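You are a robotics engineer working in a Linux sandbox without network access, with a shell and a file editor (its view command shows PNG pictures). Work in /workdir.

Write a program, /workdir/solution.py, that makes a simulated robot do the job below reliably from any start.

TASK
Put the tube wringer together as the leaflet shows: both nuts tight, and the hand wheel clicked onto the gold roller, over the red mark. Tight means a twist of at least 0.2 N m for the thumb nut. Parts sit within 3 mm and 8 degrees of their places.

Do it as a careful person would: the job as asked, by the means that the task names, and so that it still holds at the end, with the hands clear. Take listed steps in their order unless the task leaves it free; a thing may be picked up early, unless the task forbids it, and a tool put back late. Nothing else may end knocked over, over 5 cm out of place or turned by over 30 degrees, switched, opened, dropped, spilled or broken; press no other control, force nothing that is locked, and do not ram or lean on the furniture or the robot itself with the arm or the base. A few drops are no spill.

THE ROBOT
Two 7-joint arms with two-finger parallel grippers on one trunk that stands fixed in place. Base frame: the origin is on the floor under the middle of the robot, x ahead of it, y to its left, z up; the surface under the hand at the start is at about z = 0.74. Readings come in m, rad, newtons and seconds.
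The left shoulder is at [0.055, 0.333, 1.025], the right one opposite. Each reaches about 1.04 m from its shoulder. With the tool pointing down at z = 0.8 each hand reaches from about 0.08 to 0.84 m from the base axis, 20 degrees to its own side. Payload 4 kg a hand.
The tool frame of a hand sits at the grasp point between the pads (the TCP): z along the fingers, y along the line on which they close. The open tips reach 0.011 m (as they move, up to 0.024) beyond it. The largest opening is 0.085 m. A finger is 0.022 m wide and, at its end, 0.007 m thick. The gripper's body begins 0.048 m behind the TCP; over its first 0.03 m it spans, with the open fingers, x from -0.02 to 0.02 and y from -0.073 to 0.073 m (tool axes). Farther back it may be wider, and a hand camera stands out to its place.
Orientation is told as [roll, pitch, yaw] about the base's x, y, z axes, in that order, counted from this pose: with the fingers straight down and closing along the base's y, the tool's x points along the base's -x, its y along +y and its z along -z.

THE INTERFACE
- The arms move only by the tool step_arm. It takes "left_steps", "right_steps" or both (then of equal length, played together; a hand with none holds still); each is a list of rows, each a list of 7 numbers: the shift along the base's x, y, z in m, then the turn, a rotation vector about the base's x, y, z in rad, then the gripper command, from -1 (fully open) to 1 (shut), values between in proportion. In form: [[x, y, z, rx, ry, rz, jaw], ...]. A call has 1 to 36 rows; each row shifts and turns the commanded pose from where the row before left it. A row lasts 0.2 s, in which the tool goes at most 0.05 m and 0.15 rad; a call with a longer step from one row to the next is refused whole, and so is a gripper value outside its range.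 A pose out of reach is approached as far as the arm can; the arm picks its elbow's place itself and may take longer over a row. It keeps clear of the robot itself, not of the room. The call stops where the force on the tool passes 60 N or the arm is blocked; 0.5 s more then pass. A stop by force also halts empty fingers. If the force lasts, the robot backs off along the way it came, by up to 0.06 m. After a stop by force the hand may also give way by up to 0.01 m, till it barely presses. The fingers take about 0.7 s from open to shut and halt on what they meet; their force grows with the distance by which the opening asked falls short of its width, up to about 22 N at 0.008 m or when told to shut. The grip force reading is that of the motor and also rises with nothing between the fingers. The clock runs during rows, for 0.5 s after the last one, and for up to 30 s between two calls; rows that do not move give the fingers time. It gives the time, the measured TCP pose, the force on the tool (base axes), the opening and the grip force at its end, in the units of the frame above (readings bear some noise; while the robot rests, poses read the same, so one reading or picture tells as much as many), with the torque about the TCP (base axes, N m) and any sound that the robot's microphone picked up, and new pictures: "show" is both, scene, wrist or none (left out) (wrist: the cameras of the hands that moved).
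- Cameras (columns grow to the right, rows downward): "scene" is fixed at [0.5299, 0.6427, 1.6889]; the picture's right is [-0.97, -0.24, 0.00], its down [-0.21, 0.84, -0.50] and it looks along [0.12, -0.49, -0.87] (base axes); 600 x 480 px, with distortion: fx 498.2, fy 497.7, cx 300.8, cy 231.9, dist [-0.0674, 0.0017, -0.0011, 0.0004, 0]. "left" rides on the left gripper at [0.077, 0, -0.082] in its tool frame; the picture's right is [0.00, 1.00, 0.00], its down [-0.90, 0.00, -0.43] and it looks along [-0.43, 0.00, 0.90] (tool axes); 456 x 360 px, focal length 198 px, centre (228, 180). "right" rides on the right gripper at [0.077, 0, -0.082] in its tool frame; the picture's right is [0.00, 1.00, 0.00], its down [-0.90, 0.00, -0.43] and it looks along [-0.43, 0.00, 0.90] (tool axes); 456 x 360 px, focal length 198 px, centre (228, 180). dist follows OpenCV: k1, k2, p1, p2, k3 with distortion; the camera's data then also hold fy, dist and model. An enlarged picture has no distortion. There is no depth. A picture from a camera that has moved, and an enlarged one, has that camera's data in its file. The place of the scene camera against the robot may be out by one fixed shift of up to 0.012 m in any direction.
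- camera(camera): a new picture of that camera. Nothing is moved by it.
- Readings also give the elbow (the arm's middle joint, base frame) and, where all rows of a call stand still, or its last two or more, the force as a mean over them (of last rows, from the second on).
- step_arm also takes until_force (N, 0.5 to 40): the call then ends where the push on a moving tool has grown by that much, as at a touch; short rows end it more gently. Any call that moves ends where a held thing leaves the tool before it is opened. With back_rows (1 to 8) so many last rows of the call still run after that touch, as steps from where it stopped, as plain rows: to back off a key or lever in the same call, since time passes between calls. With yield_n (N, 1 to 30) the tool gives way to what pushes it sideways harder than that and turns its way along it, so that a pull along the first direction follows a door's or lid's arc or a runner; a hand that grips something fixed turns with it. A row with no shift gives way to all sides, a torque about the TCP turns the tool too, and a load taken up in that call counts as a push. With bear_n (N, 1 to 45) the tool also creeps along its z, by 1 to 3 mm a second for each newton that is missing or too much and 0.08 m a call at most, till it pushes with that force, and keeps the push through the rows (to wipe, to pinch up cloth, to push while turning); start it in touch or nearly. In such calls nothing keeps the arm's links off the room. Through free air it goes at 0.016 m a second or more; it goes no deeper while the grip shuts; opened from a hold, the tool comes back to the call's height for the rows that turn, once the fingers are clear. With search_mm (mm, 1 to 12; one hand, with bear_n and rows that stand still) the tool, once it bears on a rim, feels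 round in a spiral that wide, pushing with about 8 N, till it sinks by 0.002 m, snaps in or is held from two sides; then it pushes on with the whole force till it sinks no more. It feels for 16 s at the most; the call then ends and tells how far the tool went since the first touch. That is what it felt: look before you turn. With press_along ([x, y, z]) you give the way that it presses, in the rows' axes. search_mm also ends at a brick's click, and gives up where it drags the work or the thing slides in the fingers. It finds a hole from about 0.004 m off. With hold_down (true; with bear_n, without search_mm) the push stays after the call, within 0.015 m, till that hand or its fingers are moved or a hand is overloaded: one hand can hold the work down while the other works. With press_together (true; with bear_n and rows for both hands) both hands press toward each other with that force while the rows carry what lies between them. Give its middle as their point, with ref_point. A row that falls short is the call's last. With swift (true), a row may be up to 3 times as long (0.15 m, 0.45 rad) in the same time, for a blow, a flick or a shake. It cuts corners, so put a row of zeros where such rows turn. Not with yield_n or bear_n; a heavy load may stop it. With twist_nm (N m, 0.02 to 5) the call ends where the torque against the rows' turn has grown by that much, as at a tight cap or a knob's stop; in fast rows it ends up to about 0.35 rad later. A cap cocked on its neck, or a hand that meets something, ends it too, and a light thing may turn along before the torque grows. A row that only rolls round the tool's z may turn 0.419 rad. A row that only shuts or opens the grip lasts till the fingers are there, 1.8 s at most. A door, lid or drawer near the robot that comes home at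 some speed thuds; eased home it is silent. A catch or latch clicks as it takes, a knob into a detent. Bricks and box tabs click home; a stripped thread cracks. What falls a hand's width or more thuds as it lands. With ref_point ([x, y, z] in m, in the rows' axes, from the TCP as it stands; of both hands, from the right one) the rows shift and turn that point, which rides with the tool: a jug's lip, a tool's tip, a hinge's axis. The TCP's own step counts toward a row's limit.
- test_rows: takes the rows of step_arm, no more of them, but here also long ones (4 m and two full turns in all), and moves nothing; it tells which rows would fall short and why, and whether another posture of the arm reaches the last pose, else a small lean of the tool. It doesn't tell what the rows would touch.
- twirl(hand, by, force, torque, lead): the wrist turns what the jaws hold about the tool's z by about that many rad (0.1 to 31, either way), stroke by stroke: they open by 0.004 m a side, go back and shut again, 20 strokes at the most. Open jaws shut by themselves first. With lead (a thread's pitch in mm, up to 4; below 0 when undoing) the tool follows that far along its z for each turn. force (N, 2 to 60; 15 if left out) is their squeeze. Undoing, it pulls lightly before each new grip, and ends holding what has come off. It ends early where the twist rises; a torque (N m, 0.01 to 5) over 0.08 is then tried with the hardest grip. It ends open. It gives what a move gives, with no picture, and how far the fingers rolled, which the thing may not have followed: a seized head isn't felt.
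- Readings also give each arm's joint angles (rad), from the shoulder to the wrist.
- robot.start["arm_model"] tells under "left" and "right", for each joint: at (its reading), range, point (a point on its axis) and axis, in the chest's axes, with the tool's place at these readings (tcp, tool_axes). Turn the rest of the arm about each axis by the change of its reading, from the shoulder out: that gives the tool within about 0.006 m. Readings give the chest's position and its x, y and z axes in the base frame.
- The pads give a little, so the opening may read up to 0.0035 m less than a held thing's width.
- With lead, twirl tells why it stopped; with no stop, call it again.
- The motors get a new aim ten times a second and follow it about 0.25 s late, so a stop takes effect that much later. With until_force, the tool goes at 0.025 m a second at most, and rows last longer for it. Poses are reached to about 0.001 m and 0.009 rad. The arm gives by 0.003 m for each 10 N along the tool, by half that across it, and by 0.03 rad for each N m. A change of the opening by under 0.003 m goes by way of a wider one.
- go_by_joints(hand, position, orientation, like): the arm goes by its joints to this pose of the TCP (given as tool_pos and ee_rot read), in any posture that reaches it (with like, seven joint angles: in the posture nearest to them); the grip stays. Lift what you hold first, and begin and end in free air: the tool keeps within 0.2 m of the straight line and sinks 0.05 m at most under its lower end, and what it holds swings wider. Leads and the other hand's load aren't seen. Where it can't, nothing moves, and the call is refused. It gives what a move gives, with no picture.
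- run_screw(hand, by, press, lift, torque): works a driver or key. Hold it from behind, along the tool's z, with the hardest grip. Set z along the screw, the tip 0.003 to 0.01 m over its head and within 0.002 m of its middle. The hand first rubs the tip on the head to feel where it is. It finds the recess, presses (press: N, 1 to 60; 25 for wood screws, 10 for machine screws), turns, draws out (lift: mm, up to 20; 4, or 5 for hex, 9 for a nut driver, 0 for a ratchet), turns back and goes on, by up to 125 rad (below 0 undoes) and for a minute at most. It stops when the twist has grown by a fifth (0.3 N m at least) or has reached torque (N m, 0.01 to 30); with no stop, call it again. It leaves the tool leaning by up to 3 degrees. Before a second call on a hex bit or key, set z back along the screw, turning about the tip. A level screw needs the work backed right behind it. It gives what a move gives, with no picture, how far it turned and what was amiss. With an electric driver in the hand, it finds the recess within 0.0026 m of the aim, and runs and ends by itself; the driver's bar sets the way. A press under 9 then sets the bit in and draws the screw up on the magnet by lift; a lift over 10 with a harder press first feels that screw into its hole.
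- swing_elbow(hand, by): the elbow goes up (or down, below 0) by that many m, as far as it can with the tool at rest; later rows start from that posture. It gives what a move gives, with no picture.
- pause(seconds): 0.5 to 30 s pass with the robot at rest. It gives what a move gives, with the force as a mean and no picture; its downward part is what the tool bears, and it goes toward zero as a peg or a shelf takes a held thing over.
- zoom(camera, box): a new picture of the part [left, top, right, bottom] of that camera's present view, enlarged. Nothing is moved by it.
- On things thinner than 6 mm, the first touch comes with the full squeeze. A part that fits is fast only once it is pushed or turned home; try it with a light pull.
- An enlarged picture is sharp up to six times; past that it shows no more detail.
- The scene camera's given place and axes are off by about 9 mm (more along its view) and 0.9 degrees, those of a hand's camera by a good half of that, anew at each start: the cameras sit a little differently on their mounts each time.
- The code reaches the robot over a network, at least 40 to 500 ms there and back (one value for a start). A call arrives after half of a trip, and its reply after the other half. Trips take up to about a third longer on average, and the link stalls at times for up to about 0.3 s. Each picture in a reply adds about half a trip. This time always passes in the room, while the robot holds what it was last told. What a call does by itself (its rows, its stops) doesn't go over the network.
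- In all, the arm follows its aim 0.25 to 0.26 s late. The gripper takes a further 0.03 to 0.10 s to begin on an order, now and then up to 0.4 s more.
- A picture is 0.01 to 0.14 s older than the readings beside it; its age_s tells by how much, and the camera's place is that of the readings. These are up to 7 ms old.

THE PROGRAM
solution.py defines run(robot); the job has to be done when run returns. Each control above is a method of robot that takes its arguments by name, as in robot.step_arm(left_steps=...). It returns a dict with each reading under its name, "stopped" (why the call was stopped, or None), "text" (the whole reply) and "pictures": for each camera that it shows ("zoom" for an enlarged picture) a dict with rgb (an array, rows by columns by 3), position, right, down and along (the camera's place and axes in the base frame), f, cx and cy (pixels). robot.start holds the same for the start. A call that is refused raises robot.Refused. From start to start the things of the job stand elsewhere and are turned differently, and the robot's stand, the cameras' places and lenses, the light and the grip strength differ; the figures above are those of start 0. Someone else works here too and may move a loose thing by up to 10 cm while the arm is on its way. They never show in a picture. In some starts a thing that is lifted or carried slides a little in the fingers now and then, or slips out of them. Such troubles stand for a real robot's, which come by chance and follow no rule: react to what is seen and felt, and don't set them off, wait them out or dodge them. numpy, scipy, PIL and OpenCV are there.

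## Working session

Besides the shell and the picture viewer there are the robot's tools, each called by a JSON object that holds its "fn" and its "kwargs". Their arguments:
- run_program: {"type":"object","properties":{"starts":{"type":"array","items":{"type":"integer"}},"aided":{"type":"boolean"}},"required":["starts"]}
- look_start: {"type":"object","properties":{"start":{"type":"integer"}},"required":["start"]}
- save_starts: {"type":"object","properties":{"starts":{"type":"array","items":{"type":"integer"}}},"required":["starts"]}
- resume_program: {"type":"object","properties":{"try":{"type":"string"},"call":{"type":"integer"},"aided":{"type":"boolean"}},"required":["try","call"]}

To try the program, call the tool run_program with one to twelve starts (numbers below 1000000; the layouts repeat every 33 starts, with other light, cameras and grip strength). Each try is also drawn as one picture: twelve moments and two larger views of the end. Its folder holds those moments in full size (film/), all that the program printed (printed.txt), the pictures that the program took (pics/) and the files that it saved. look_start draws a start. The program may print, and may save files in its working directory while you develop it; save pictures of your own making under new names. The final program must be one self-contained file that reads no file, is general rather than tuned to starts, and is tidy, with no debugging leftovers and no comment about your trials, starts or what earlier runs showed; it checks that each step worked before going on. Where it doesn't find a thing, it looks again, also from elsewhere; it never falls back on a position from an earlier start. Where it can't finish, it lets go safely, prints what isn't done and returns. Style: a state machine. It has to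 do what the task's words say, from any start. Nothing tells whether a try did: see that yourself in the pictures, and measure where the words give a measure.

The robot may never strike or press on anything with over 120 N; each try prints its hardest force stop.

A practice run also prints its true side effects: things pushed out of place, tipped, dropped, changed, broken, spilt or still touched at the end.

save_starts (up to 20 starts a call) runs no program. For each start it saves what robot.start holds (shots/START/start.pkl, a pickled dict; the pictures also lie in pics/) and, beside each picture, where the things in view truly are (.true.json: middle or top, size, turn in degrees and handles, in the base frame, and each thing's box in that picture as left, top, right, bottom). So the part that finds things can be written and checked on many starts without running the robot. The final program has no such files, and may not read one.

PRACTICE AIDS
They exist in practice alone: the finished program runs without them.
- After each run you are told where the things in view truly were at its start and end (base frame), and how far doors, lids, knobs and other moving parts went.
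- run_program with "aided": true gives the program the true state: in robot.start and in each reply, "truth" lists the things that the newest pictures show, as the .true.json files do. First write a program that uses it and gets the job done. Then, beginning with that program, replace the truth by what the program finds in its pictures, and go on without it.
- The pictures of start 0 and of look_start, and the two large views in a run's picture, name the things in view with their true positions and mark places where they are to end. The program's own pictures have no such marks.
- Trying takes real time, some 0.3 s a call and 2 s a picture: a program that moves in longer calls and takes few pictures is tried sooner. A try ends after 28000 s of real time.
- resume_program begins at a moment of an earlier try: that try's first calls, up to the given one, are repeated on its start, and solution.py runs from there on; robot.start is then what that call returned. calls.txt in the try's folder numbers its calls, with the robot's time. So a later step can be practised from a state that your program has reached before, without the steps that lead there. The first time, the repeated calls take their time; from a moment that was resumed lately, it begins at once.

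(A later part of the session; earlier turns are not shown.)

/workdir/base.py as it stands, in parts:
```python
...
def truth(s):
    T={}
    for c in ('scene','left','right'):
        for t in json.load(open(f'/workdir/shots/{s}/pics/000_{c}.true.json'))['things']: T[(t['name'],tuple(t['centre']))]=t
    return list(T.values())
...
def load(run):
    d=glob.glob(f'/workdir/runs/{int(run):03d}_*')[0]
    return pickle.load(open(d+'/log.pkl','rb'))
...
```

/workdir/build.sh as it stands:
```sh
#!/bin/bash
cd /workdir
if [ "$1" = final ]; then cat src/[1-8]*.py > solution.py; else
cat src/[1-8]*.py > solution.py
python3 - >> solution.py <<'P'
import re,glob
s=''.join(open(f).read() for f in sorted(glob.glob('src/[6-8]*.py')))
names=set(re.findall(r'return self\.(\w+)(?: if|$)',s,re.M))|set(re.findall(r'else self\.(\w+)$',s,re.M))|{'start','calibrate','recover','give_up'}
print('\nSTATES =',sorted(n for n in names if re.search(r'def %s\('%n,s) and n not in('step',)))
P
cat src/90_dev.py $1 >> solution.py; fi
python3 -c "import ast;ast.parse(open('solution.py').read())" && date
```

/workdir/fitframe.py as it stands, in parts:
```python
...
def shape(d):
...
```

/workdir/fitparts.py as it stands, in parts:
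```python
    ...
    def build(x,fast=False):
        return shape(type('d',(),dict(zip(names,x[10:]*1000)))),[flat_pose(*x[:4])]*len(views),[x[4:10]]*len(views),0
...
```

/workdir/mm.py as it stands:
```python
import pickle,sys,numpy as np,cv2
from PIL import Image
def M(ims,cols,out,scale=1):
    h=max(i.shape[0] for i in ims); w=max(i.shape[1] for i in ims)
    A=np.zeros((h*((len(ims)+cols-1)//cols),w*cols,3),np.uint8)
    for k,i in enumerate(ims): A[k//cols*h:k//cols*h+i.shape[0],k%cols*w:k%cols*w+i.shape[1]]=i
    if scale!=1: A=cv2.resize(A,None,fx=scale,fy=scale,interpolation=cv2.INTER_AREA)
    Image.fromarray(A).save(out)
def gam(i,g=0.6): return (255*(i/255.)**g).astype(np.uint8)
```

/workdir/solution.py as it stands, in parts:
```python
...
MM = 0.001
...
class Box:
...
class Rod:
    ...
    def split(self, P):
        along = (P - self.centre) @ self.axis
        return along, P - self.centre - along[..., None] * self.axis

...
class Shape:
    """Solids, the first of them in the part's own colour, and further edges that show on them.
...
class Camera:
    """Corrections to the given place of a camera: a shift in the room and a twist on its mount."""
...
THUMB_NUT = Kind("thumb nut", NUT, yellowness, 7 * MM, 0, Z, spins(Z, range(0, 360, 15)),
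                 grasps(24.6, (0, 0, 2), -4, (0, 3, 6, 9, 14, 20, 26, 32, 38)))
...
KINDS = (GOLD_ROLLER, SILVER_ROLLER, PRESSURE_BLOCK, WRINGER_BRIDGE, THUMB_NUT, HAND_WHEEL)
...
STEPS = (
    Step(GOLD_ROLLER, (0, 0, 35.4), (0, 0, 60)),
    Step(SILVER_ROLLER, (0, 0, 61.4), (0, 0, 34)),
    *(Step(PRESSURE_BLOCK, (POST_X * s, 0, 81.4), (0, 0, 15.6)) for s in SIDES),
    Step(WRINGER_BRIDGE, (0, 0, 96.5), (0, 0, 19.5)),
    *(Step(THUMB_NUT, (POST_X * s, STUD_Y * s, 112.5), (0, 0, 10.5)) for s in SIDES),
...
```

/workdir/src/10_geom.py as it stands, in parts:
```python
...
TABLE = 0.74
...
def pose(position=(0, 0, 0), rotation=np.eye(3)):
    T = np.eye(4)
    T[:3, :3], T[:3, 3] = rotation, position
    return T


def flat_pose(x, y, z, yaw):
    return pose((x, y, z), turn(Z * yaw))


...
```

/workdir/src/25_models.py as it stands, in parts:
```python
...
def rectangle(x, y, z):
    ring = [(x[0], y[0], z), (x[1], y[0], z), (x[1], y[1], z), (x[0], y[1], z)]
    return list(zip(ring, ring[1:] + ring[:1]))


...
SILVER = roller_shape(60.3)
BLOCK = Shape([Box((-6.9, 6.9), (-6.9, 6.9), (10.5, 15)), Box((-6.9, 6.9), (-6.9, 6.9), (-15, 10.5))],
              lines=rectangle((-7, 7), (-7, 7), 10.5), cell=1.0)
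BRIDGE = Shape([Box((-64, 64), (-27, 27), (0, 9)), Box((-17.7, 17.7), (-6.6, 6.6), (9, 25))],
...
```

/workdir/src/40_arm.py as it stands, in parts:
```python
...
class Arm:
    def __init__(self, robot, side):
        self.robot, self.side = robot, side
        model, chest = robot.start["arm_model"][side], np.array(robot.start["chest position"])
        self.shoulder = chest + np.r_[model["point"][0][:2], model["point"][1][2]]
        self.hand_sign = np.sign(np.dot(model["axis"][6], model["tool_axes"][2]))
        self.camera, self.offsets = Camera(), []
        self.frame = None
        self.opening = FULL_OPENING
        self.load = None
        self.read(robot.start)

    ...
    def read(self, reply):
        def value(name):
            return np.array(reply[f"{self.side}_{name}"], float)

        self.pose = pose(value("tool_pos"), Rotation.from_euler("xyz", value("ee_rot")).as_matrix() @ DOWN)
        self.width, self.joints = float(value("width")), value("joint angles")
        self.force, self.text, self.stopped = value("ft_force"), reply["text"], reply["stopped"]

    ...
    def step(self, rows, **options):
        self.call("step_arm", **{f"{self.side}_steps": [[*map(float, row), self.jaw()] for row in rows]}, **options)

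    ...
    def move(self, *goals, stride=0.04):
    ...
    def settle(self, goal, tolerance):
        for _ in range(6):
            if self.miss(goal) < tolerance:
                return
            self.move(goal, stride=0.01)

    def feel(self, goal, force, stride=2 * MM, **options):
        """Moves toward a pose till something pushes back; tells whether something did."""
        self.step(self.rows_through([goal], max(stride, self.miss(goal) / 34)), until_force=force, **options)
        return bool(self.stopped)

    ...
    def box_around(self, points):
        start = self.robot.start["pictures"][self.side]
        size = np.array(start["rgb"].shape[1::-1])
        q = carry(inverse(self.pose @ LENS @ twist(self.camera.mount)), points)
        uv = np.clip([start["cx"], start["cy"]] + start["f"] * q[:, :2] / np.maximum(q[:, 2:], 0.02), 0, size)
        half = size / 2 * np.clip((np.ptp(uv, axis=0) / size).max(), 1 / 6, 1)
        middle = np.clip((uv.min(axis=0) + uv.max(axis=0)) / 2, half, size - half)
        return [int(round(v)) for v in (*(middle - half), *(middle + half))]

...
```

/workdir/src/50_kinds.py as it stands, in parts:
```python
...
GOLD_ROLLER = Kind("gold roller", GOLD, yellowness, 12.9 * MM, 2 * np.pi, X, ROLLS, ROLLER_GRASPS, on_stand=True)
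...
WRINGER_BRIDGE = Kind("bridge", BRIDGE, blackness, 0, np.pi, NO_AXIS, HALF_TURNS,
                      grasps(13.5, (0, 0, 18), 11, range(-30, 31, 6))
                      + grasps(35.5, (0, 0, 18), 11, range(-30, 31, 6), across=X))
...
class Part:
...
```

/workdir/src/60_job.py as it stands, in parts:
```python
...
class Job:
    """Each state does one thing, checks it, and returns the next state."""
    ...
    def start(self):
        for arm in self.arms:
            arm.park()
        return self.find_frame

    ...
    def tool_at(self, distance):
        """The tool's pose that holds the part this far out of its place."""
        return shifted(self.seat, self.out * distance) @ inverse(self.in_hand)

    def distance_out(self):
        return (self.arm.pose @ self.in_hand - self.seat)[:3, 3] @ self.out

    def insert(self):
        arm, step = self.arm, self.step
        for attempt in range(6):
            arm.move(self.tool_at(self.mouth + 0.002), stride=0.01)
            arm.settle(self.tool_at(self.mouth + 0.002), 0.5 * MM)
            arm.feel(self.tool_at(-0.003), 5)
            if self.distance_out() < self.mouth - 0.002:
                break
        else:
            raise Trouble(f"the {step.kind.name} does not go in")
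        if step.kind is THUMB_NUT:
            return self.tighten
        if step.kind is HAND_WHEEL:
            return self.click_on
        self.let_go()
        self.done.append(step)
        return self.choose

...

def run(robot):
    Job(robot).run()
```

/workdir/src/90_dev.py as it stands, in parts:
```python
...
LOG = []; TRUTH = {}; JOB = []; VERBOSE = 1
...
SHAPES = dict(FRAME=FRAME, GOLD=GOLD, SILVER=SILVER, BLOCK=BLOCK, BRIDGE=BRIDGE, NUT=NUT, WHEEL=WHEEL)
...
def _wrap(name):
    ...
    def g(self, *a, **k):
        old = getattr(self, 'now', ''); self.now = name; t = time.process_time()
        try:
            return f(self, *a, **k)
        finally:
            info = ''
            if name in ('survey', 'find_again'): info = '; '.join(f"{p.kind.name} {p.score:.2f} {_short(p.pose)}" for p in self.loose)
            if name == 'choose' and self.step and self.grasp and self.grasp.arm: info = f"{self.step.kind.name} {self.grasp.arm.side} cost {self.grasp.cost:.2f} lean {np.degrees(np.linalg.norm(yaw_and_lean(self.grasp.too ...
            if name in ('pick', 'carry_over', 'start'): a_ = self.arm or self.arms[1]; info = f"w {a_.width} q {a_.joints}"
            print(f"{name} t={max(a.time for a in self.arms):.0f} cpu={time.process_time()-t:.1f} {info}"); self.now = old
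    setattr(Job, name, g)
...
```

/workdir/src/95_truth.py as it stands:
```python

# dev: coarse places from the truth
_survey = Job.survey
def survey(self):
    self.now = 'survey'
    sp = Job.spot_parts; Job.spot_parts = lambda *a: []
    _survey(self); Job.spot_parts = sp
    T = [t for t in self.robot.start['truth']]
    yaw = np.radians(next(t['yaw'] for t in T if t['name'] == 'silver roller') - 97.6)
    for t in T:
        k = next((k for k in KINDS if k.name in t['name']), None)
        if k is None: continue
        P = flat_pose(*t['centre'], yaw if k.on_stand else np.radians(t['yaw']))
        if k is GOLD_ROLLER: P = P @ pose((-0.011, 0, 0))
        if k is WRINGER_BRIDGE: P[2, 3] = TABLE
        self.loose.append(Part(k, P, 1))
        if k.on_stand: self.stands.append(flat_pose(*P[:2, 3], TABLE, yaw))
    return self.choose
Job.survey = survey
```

View /workdir/runs/007_start1/film.png

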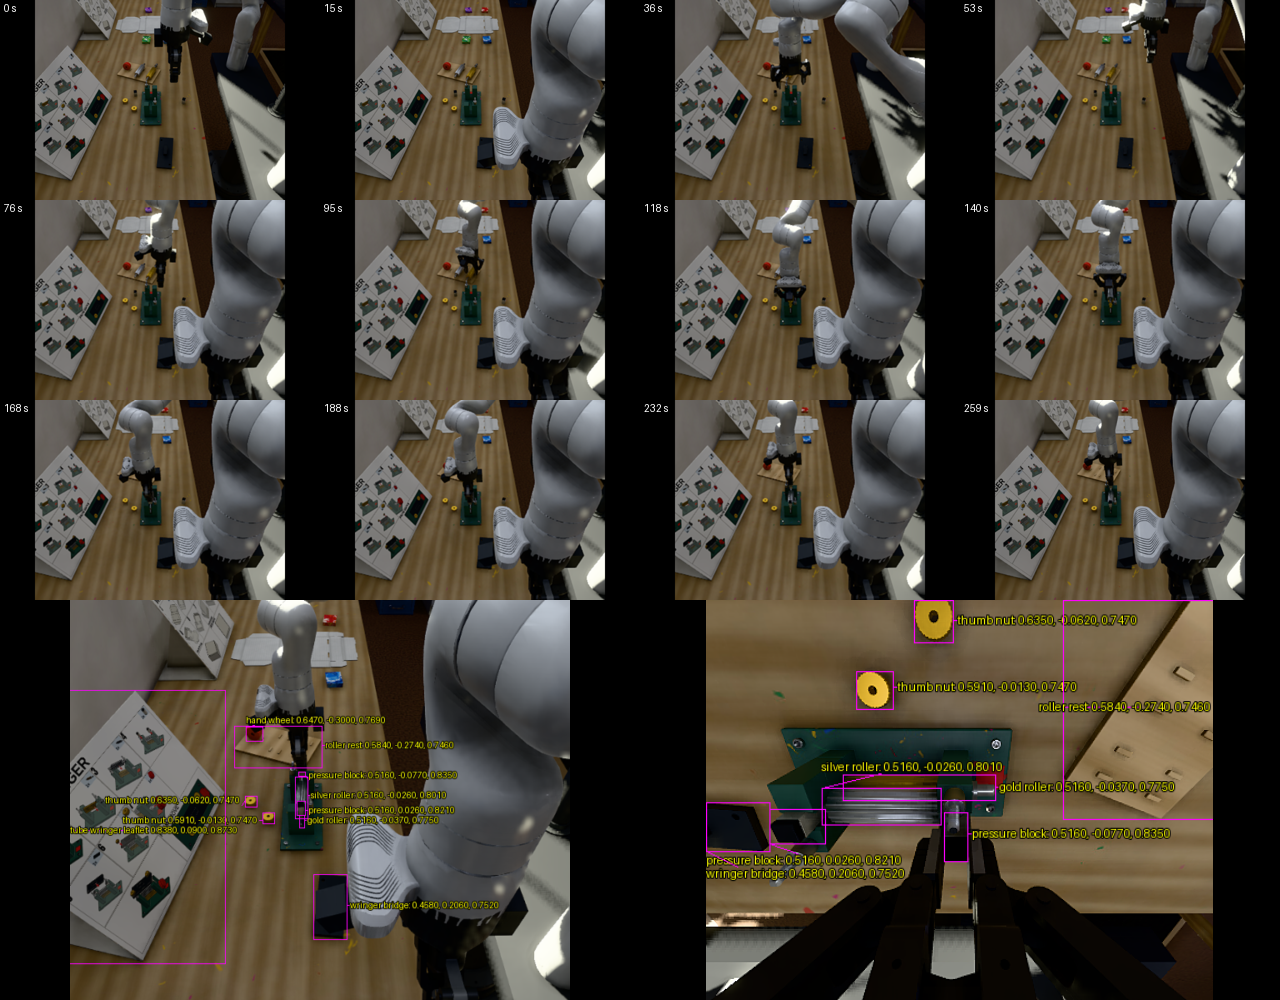

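```bash
cd /workdir && python3 - <<'E'
import re
p='src/25_models.py'; s=open(p).read()
s=s.replace('''BLOCK = Shape([Box((-6.9, 6.9), (-6.9, 6.9), (10.5, 15)), Box((-6.9, 6.9), (-6.9, 6.9), (-15, 10.5))],
              lines=rectangle((-7, 7), (-7, 7), 10.5), cell=1.0)''','''BLOCK = Shape([Box((-7, 7), (-7, 7), (10.3, 14.8)), Box((-7, 7), (-7, 7), (-12.9, 10.3)),
               Box((-5, 5), (-5, 5), (-15, -13), drawn=False)], lines=rectangle((-7, 7), (-7, 7), 10.3), cell=1.0)''')
open(p,'w').write(s)
p='src/40_arm.py'; s=open(p).read()
s=s.replace('''        self.camera, self.offsets = Camera(), []
''','''        picture = robot.start["pictures"][side]
        self.picture_size, self.focal = np.array(picture["rgb"].shape[1::-1]), picture["f"]
        self.camera, self.offsets = Camera(), []
''')
s=s.replace('''        start = self.robot.start["pictures"][self.side]
        size = np.array(start["rgb"].shape[1::-1])
''','''        size = self.picture_size
''').replace('''[start["cx"], start["cy"]] + start["f"] * q''','''size / 2 + self.focal * q''')
open(p,'w').write(s)
p='src/90_dev.py'; s=open(p).read()
s=s[:s.index('def run(robot):')]+'''
import io, base64, zlib, traceback
class Proxy:
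    def __init__(self, robot): self._r, self.start, self.Refused, self.n = robot, robot.start, robot.Refused, 0
    def __getattr__(self, name):
        f = getattr(self._r, name)
        def g(**k):
            r = f(**k); self.n += 1; self.last = r
            return r
        return g
def _objects():
    return [*KINDS, *STEPS, *SHAPES.values()]
CLASSES = dict(Job=Job, Arm=Arm, Camera=Camera, Part=Part, Grasp=Grasp)
def _enc(o, memo):
    for k, x in enumerate(_objects()):
        if o is x: return ('@obj', k)
    if isinstance(o, Proxy): return ('@robot',)
    if type(o).__name__ in CLASSES:
        if id(o) in memo: return ('@ref', id(o))
        memo.add(id(o)); return ('@new', id(o), type(o).__name__, {k: _enc(v, memo) for k, v in o.__dict__.items()})
    if isinstance(o, list): return [_enc(x, memo) for x in o]
    if isinstance(o, tuple): return ('@tuple', [_enc(x, memo) for x in o])
    if isinstance(o, np.ndarray): return ('@arr', o.tolist())
    if isinstance(o, np.generic): return o.item()
    if isinstance(o, (int, float, str, bool, type(None))): return o
    return None
def _dec(o, robot, memo):
    if isinstance(o, list): return [_dec(x, robot, memo) for x in o]
    if not isinstance(o, tuple): return o
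    if o[0] == '@obj': return _objects()[o[1]]
    if o[0] == '@robot': return robot
    if o[0] == '@ref': return memo[o[1]]
    if o[0] == '@arr': return np.array(o[1])
    if o[0] == '@tuple': return tuple(_dec(x, robot, memo) for x in o[1])
    x = memo[o[1]] = object.__new__(CLASSES[o[2]])
    for k, v in o[3].items(): setattr(x, k, _dec(v, robot, memo))
    return x
SAVED = []; RESUME = None
def run(robot):
    robot = Proxy(robot)
    if RESUME is None:
        j = Job(robot)
    else:
        n, name, state = pickle.loads(zlib.decompress(base64.b64decode(RESUME)))
        j = _dec(state, robot, {}); robot.n = n; j.start = getattr(j, name)
        for k, v in DEFAULTS.items(): j.__dict__.setdefault(k, v)
    JOB.append(j); j.now = ''
    try:
        j.run()
    except Exception:
        traceback.print_exc(file=__import__('sys').stdout)
    finally:
        for l in LOG: l['rgb'] = cv2.imencode('.png', l['rgb'])[1]
        pickle.dump(LOG, open('log.pkl', 'wb')); pickle.dump(SAVED, open('states.pkl', 'wb'))
DEFAULTS = {}
'''
s=s.replace('''        old = getattr(self, 'now', ''); self.now = name; t = time.process_time()
''','''        old = getattr(self, 'now', ''); self.now = name; t = time.process_time()
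        if not old: SAVED.append((self.robot.n, name, _enc(self, set())))
        number = len(SAVED) - 1
''').replace('''print(f"{name} t=''','''print(f"[{number}] {name} t=''')
open(p,'w').write(s)
E
cat > resume.sh <<'E'
#!/bin/bash
# resume.sh RUN INDEX [extra files]
cd /workdir; r=$1; i=$2; shift; shift
./build.sh "$*"
python3 - >> solution.py <<P
import pickle,glob,zlib,base64,sys
d=glob.glob('runs/%03d_*'%$r)[0]
s=pickle.load(open(d+'/states.pkl','rb'))[$i]
print('\nRESUME =',repr(base64.b64encode(zlib.compress(pickle.dumps(s))).decode()))
print(d.split('/')[1],'call',s[0],s[1],file=sys.stderr)
P
E
chmod +x resume.sh
python3 - <<'E'
p='/workdir/src/60_job.py'; s=open(p).read()
s=s.replace('''        for attempt in range(6):
            arm.move(self.tool_at(self.mouth + 0.002), stride=0.01)
            arm.settle(self.tool_at(self.mouth + 0.002), 0.5 * MM)
            arm.feel(self.tool_at(-0.003), 5)
            if self.distance_out() < self.mouth - 0.002:
                break
''','''        for attempt in range(3):
            arm.move(self.tool_at(self.mouth + 0.002), stride=0.01)
            arm.settle(self.tool_at(self.mouth + 0.002), 0.5 * MM)
            arm.feel(self.tool_at(-0.003), 8)
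            if self.distance_out() > self.mouth - 0.003 and attempt:
                arm.step([np.zeros(6)] * 3, bear_n=8, search_mm=3, press_along=(-self.out).tolist())
            if self.distance_out() < self.mouth - 0.003 or step.kind is THUMB_NUT:
                break
''')
open(p,'w').write(s)
E
./build.sh src/95_truth.py
```

```text
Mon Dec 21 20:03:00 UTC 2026
```

{"fn": "run_program", "kwargs": {"starts": [1], "aided": true}}

```text
start 1: the program ran to its end; ended at 731 s after 166 calls; force stops 0; side effects: none; picture: runs/008_start1/film.png
truly, at the start (base frame, m): gold roller middle [0.515, -0.259, 0.761], turned 16.0 degrees; silver roller middle [0.579, -0.273, 0.761], turned -14.0 degrees; pressure block middle [0.591, -0.105, 0.755], turned -169.0 degrees; pressure block middle [0.368, -0.053, 0.755], turned -20.0 degrees; wringer bridge middle [0.458, 0.206, 0.752], turned -96.0 degrees; hand wheel middle [0.647, -0.3, 0.769], turned 158.0 degrees; thumb nut middle [0.591, -0.013, 0.747], turned 9.0 degrees; thumb nut middle [0.635, -0.062, 0.747], turned -5.0 degrees; roller rest middle [0.584, -0.274, 0.746], turned -112.0 degrees
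truly, at the end (base frame, m): gold roller middle [0.517, -0.035, 0.775], turned 0.0 degrees; silver roller middle [0.517, -0.024, 0.801], turned 0.0 degrees; pressure block middle [0.516, 0.026, 0.821], turned 180.0 degrees; pressure block middle [0.516, -0.076, 0.821], turned -180.0 degrees; wringer bridge middle [0.516, -0.026, 0.849], turned -90.0 degrees; hand wheel middle [0.517, -0.103, 0.775], turned 180.0 degrees; thumb nut middle [0.497, 0.026, 0.853], turned 155.0 degrees; thumb nut middle [0.535, -0.076, 0.853], turned -179.0 degrees; roller rest middle [0.584, -0.275, 0.746], turned -112.0 degrees; tube wringer leaflet middle [0.838, 0.09, 0.873], turned -102.0 degrees; crimson swatch middle [0.504, 0.627, 0.75], turned -96.0 degrees; navy swatch middle [0.573, 0.628, 0.75], turned -96.0 degrees; orange swatch middle [0.635, 0.626, 0.75], turned -94.0 degrees
ong as the tool got
    feel [-0.14  0.27 12.21] -> [0.78 0.06 6.91] F [-0.5 -0.7  1. ]
[1] insert t=262 cpu=0.0 
     > 327s F [ 0.5 -0.7  0. ] T [-0.02, -0.01, 0.01] w 0.0379 fingers rolled: 17.802 | strokes: 6
     > 399s F [0.2 0.4 0. ] T [0.02, 0.01, 0.02] w 0.0379 fingers rolled: 15.708 | strokes: 6
     > 465s F [ 0.3 -0.4  0.1] T [-0.01, 0.02, 0.0] w 0.0379 fingers rolled: 5.794 | strokes: 8 | stopped: the twist at the wrist rose to the torque asked for
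[1] tighten t=468 cpu=0.1 
[1] choose t=468 cpu=1.1 thumb nut right cost 0.14 lean 0 spot None
    fit#27 NUT s=0.63 (0.6356,-0.0612,0.7470,100.0) d=[ 0.68 -0.71 -0.  ] [-0.  0.  0.] 
[1] approach t=475 cpu=0.2 
    feel [-0.48  0.01 28.17] -> [-0.38 -0.39  0.27] F [-0.6  0.1  0.1]
[1] pick t=482 cpu=0.0 w 0.0247 q [ 0.56  1.02  0.29  1.06 -0.27  1.1  -1.68]
    fit#28 NUT s=0.80 (0.5363,-0.0780,0.8685,-45.7) d=[ 0.56 -0.24 -0.3 ] [-0.08  0.62  0.  ] 
[1] carry_over t=490 cpu=0.1 w 0.0247 q [ 0.17  0.76 -0.58  1.39  0.43  1.12  1.54]
     > 501s F [-0.3 -2.1  1.2] T [-0.01, -0.02, 0.04] w 0.0247 stopped in row 7 (right hand): the force on the tool changed by as much as was asked; the commanded pose now lies on the row's line, as far along as the tool got
    feel [-0.95 -0.32 12.51] -> [0.41 0.39 6.71] F [-0.3 -2.1  1.2]
[1] insert t=501 cpu=0.0 
     > 565s F [-0.4  0.   0.2] T [-0.01, 0.03, -0.02] w 0.0378 fingers rolled: 17.802 | strokes: 6
     > 637s F [ 0.  -0.5 -0.3] T [0.02, 0.02, 0.04] w 0.0378 fingers rolled: 15.708 | strokes: 6
     > 697s F [-0.1  0.6 -0.3] T [0.0, 0.03, 0.01] w 0.0378 fingers rolled: 6.196 | strokes: 7
[1] tighten t=700 cpu=0.1 
[1] choose t=700 cpu=0.4 hand wheel right cost 0.62 lean 24 spot None
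    fit#29 WHEEL s=0.69 (0.6469,-0.3000,0.7690,-111.9) d=[ 0.   -0.11 -0.  ] [ 0.   -0.   -0.34] 
[1] approach t=707 cpu=0.2 
    feel [ -4.85 -10.41  23.13] -> [-0.25  0.99  0.23] F [ 0.   0.4 -0.8]
[1] pick t=717 cpu=0.0 w 0.0409 q [-0.43  0.92 -0.48  1.46 -0.04  0.71  1.36]
    fit#30 WHEEL s=0.72 (0.5145,-0.1263,0.7739,-90.6) d=[ 0.19 -0.14 -0.68] [-0.    0.07 -0.22] 
[1] carry_over t=720 cpu=0.2 w 0.0409 q [-0.21  0.85 -0.58  1.79  0.03  0.5   1.36]
     > 725s F [-2.9 -6.7 -1. ] T [-0.09, 0.02, 0.05] w 0.0409 heard: snap
    feel [17.44  0.1  -0.3 ] -> [-0.44  0.73 -0.6 ] F [-2.9 -6.7 -1. ]
[1] insert t=725 cpu=0.0 
    feel [-0.44  0.73 -0.6 ] -> [-0.65  0.73 -1.02] F [ -3.3 -22.5   2.2]
[1] click_on t=731 cpu=0.0 
Trouble: the arm fell short
[1] recover t=731 cpu=0.0
```

```bash
cd /workdir; sed -e 's/stopped in row \([0-9]*\) ([a-z]* hand): the force on the tool changed.*/STOP row \1/' runs/008_start1/printed.txt | cut -c1-250 | sed -n 20,70p; tail -30 runs/008_start1/calls.txt | tr '\n' ';'
```

```text
[1] approach t=119 cpu=0.2 
    feel [-0.65 -0.1  27.52] -> [-0.05  0.1   0.62] F [-0.5 -0.3 -0.6]
[1] pick t=126 cpu=0.0 w 0.0261 q [-0.26  0.89 -0.66  1.53  0.64  0.94  0.58]
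    fit#18 SILVER s=0.52 (0.5158,-0.0241,0.8416,-90.9) d=[ 0.02 -0.16  0.28] [-0.   -0.61 -0.29] 
[1] carry_over t=130 cpu=0.1 w 0.0261 q [ 0.19  0.88 -0.78  1.37  0.64  1.15  0.51]
    feel [-0.34  0.29 35.68] -> [-1.08  0.46 -0.32] F [-1.1 -0.9  2.6]
[1] insert t=147 cpu=0.1 
[1] choose t=147 cpu=1.6 pressure block right cost 0.17 lean 6 spot None
    fit#19 BLOCK s=0.75 (0.5914,-0.1038,0.7550,-169.1) d=[-0.57 -1.06 -0.  ] [-0.   -0.   -0.08] 
[1] approach t=152 cpu=0.2 
    feel [ 3.1   1.97 28.52] -> [-0.1  -0.63  0.62] F [ 0.6  0.  -0.2]
[1] pick t=161 cpu=0.0 w 0.0139 q [ 0.19  0.99 -0.44  1.15  0.36  1.18 -0.43]
    fit#20 BLOCK s=0.72 (0.5177,0.0266,0.8435,179.7) d=[-0.14 -0.16  0.38] [-0.04 -0.45  0.03] 
[1] carry_over t=163 cpu=0.1 w 0.0139 q [ 0.44  0.89 -0.42  1.11  0.27  1.27 -0.82]
    feel [-0.33 -0.19 17.46] -> [-0.48 -0.09 -0.54] F [0.4 0.7 6. ]
[1] insert t=176 cpu=0.0 
[1] choose t=176 cpu=0.9 pressure block right cost 0.17 lean 6 spot None
    fit#21 BLOCK s=0.78 (0.3676,-0.0536,0.7550,-20.1) d=[-0.19 -0.67 -0.  ] [-0.   -0.   -0.08] 
[1] approach t=182 cpu=0.2 
    feel [-2.63  2.18 28.72] -> [ 0.57 -0.22  0.32] F [-1.2  0.  -0.8]
[1] pick t=189 cpu=0.0 w 0.0139 q [ 0.19  0.83 -0.96  1.97  1.05  0.91  1.03]
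    fit#22 BLOCK s=0.65 (0.5138,-0.0767,0.8444,179.8) d=[-0.11 -0.18  0.49] [-0.03 -0.57  0.  ] 
[1] carry_over t=196 cpu=0.1 w 0.0139 q [ 0.25  0.77 -0.42  1.37  0.25  1.16 -0.69]
    feel [ 0.39  0.89 17.28] -> [-0.    0.   -0.72] F [-0.1 -0.1  3.8]
[1] insert t=210 cpu=0.0 
[1] choose t=210 cpu=0.2 bridge right cost 0.07 lean 0 spot None
    fit#23 BRIDGE s=0.61 (0.4581,0.2059,0.7400,-96.3) d=[0.07 0.08 0.  ] [ 0.   -0.   -0.26] 
[1] approach t=215 cpu=0.2 
    feel [ 0.13  0.17 27.63] -> [ 0.63 -0.23 -0.17] F [ 0.6  0.4 -0.3]
[1] pick t=222 cpu=0.0 w 0.0142 q [ 0.73  1.18 -0.64  0.81  0.62  1.3   0.26]
    fit#24 BRIDGE s=0.72 (0.5174,-0.0256,0.8607,-90.9) d=[ 0.24 -0.29  0.77] [ 0.24 -0.25 -0.16] 
[1] carry_over t=225 cpu=0.1 w 0.0142 q [ 0.19  0.83 -0.78  1.32  0.59  1.22  0.55]
    feel [ 0.09 -0.08 21.17] -> [ 0.79 -0.4   0.97] F [-1.7 -0.2  4. ]
[1] insert t=236 cpu=0.0 
[1] choose t=236 cpu=1.7 thumb nut right cost 0.14 lean 0 spot None
    fit#25 NUT s=0.57 (0.5908,-0.0120,0.7470,159.0) d=[ 0.52 -0.9  -0.  ] [-0.  0.  0.] 
[1] approach t=242 cpu=0.2 
    feel [ 0.57 -0.93 27.47] -> [-1.23  0.67  0.07] F [ 0.1  0.1 -0.5]
[1] pick t=251 cpu=0.0 w 0.0251 q [ 0.41  1.01 -0.28  1.1   0.27  1.07 -1.06]
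    fit#26 NUT s=0.80 (0.4987,0.0233,0.8673,-30.6) d=[ 0.91 -0.22 -0.09] [0.24 0.4  0.  ] 
[1] carry_over t=258 cpu=0.3 w 0.0251 q [ 0.24  0.94 -0.96  1.28  0.76  1.3   1.42]
     > 262s F [-0.5 -0.7  1. ] T [0.0, -0.02, -0.05] w 0.025 STOP row 7
    feel [-0.14  0.27 12.21] -> [0.78 0.06 6.91] F [-0.5 -0.7  1. ]
[1] insert t=262 cpu=0.0 
     > 327s F [ 0.5 -0.7  0. ] T [-0.02, -0.01, 0.01] w 0.0379 fingers rolled: 17.802 | strokes: 6
     > 399s F [0.2 0.4 0. ] T [0.02, 0.01, 0.02] w 0.0379 fingers rolled: 15.708 | strokes: 6
     > 465s F [ 0.3 -0.4  0.1] T [-0.01, 0.02, 0.0] w 0.0379 fingers rolled: 5.794 | strokes: 8 | stopped: the twist at the wrist rose to the torque asked for
[1] tighten t=468 cpu=0.1 
[1] choose t=468 cpu=1.1 thumb nut right cost 0.14 lean 0 spot None
    fit#27 NUT s=0.63 (0.6356,-0.0612,0.7470,100.0) d=[ 0.68 -0.71 -0.  ] [-0.  0.  0.] 
[1] approach t=475 cpu=0.2 
137 489.9 s step_arm;138 490.4 s zoom;139 491.7 s step_arm;140 492.9 s step_arm;141 494.0 s step_arm;142 495.2 s step_arm;143 496.3 s step_arm;144 497.4 s step_arm;145 498.5 s step_arm;146 500.8 s step_arm;147 565.4 s twirl;148 636.9 s twirl;149 697.4 s twirl;150 698.7 s step_arm;151 700.4 s step_arm;152 706.8 s step_arm;153 707.1 s zoom;154 708.8 s step_arm;155 710.9 s step_arm;156 712.0 s step_arm;157 713.1 s step_arm;158 715.1 s step_arm;159 716.7 s step_arm;160 720.3 s step_arm;161 720.7 s zoom;162 722.1 s step_arm;163 725.2 s step_arm;164 727.2 s step_arm;165 729.0 s step_arm;166 730.6 s step_arm;
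```

View /workdir/runs/008_start1/film.png

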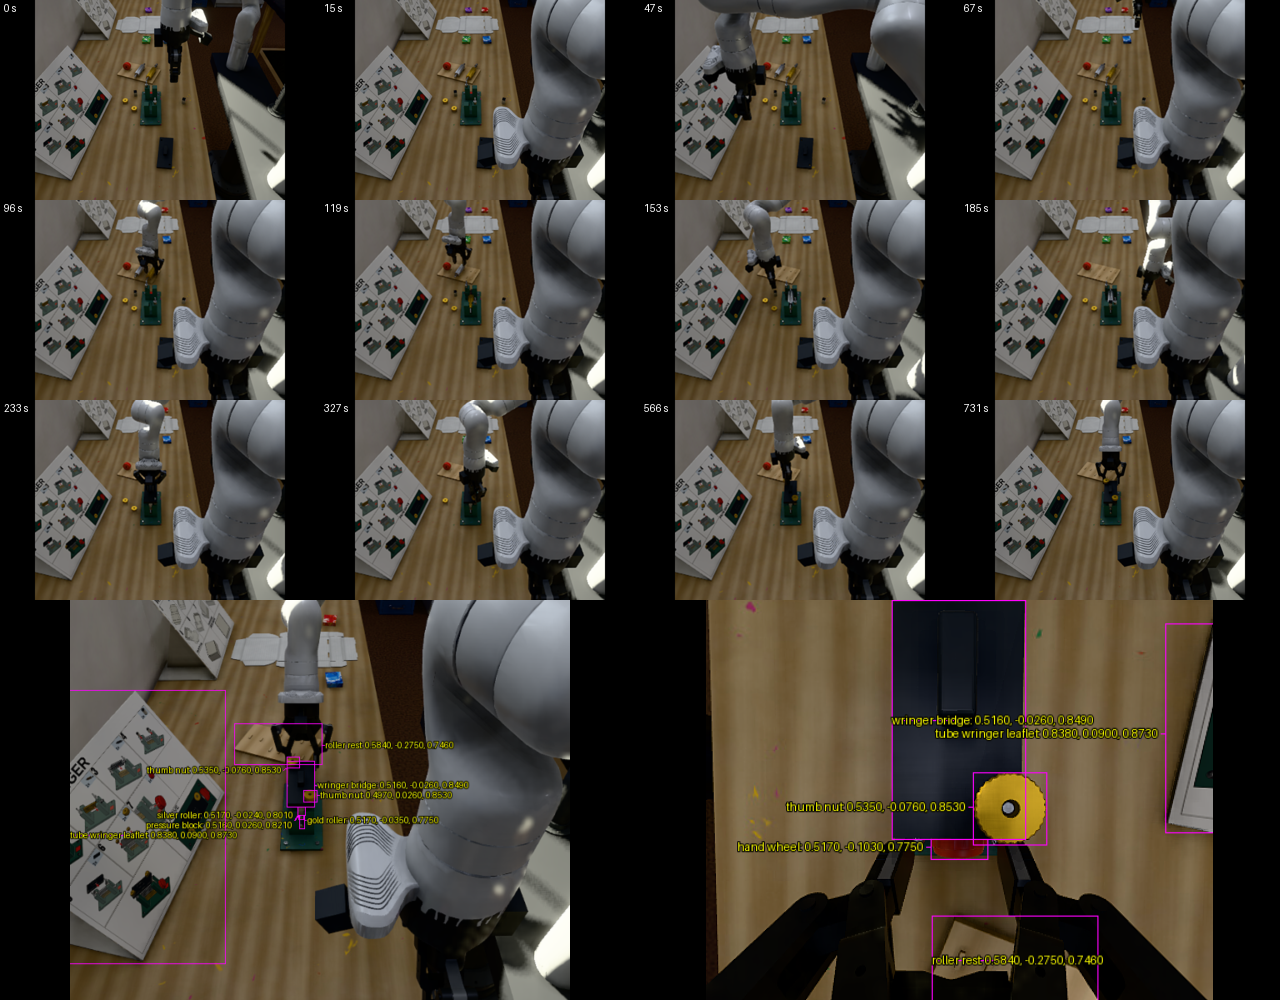

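```bash
cd /workdir && cat > src/95_truth.py <<'E'

# dev: coarse places from the truth
import json
TRUE = json.loads(TRUE_JSON)
_survey = Job.survey
def survey(self):
    sp = Job.spot_parts; Job.spot_parts = lambda *a: []
    _survey(self); Job.spot_parts = sp
    T = min(TRUE, key=lambda T: min([9] + [np.linalg.norm(np.array(t['centre']) - u['centre']) for t in T for u in self.robot.start['truth'] if t['name'] == u['name'] and 'leaflet' in t['name']]))
    yaw = np.radians(next(t['yaw'] for t in T if t['name'] == 'roller rest'))
    for t in T:
        k = next((k for k in KINDS if k.name in t['name']), None)
        if k is None: continue
        P = flat_pose(*t['centre'], yaw if k.on_stand else np.radians(t['yaw']))
        if k is GOLD_ROLLER: P = P @ pose((-0.011, 0, 0))
        if k is WRINGER_BRIDGE: P[2, 3] = TABLE
        self.loose.append(Part(k, P, 1))
        if k.on_stand: self.stands.append(flat_pose(*P[:2, 3], TABLE, yaw))
    return self.choose
Job.survey = survey
E
python3 - <<'E'
from base import *
for s in range(20):
    T=truth(s); print(s,[ (t['name'][:6],t['yaw']) for t in T if t['name'] in('roller rest','gold roller','silver roller','hand wheel')], sum(any(k.name in t['name'] for k in KINDS) for t in T), [t['centre'] for t in T if 'leaflet' in t['name']])
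E
```

```text
0 [('gold r', 26.0), ('silver', -4.0), ('hand w', 169.0)] 8 []
1 [('gold r', 16.0), ('silver', -14.0), ('hand w', 158.0), ('roller', -112.0)] 8 []
2 [('gold r', 72.0), ('silver', 42.0), ('hand w', -145.0)] 8 []
3 [('gold r', 38.0), ('silver', 8.0), ('hand w', -180.0), ('roller', -90.0)] 8 [[0.805, 0.094, 0.873]]
4 [('gold r', 16.0), ('silver', -14.0), ('hand w', 158.0), ('roller', -112.0)] 8 []
5 [('gold r', 38.0), ('silver', 9.0), ('hand w', -179.0), ('roller', -89.0)] 8 []
6 [('gold r', 50.0), ('silver', 20.0), ('hand w', -168.0), ('roller', -78.0)] 8 []
7 [('gold r', 35.0), ('silver', 6.0), ('hand w', 178.0)] 8 []
8 [('gold r', 26.0), ('silver', -4.0), ('hand w', 168.0), ('roller', -102.0)] 8 []
9 [('gold r', 31.0), ('silver', 2.0), ('hand w', 174.0), ('roller', -96.0)] 8 []
10 [('gold r', 65.0), ('silver', 35.0), ('hand w', -153.0), ('roller', -63.0)] 8 []
11 [('gold r', 37.0), ('silver', 8.0), ('hand w', 180.0)] 8 []
12 [('gold r', 50.0), ('silver', 20.0), ('hand w', -168.0), ('roller', -78.0)] 8 []
13 [('gold r', 7.0), ('silver', -23.0), ('hand w', 149.0), ('roller', -120.0)] 8 [[0.749, 0.077, 0.873]]
14 [('gold r', 57.0), ('silver', 27.0), ('hand w', -161.0), ('roller', -71.0)] 8 []
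15 [('gold r', -2.0), ('silver', -31.0), ('hand w', 141.0)] 8 []
16 [('gold r', 24.0), ('silver', -6.0), ('hand w', 166.0), ('roller', -104.0)] 8 []
17 [('gold r', 64.0), ('silver', 34.0), ('hand w', -154.0), ('roller', -64.0)] 8 []
18 [('gold r', 47.0), ('silver', 17.0), ('hand w', -170.0)] 8 []
19 [('gold r', 41.0), ('silver', 12.0), ('hand w', -176.0), ('roller', -86.0)] 8 []
```

```bash
cd /workdir && cat > src/95_truth.py <<'E'

# dev: coarse places from the truth
_survey = Job.survey
def survey(self):
    sp = Job.spot_parts; Job.spot_parts = lambda *a: []
    _survey(self); Job.spot_parts = sp
    T = [t for t in self.robot.start['truth']]
    yaw = np.radians(next(t['yaw'] for t in T if t['name'] == 'silver roller') - 97.6)
    for t in T:
        k = next((k for k in KINDS if k.name in t['name']), None)
        if k is None: continue
        P = flat_pose(*t['centre'], yaw if k.on_stand else np.radians(t['yaw']))
        if k is GOLD_ROLLER: P = P @ pose((-0.011, 0, 0))
        if k is WRINGER_BRIDGE: P[2, 3] = TABLE
        self.loose.append(Part(k, P, 1))
        if k.on_stand: self.stands.append(flat_pose(*P[:2, 3], TABLE, yaw))
    return self.choose
Job.survey = survey
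E
cat > src/96_nopick.py <<'E'

def pick(self):
    self.loose.remove(self.part); self.done.append(self.step); return self.choose
Job.pick = pick
Job.find_again = pick
def recover(self):
    self.loose.remove(next(p for p in self.loose if p.kind is self.step.kind)); self.done.append(self.step); return self.choose
Job.recover = recover
E
./build.sh "src/95_truth.py src/96_nopick.py"
```

```text
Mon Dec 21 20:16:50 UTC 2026
```

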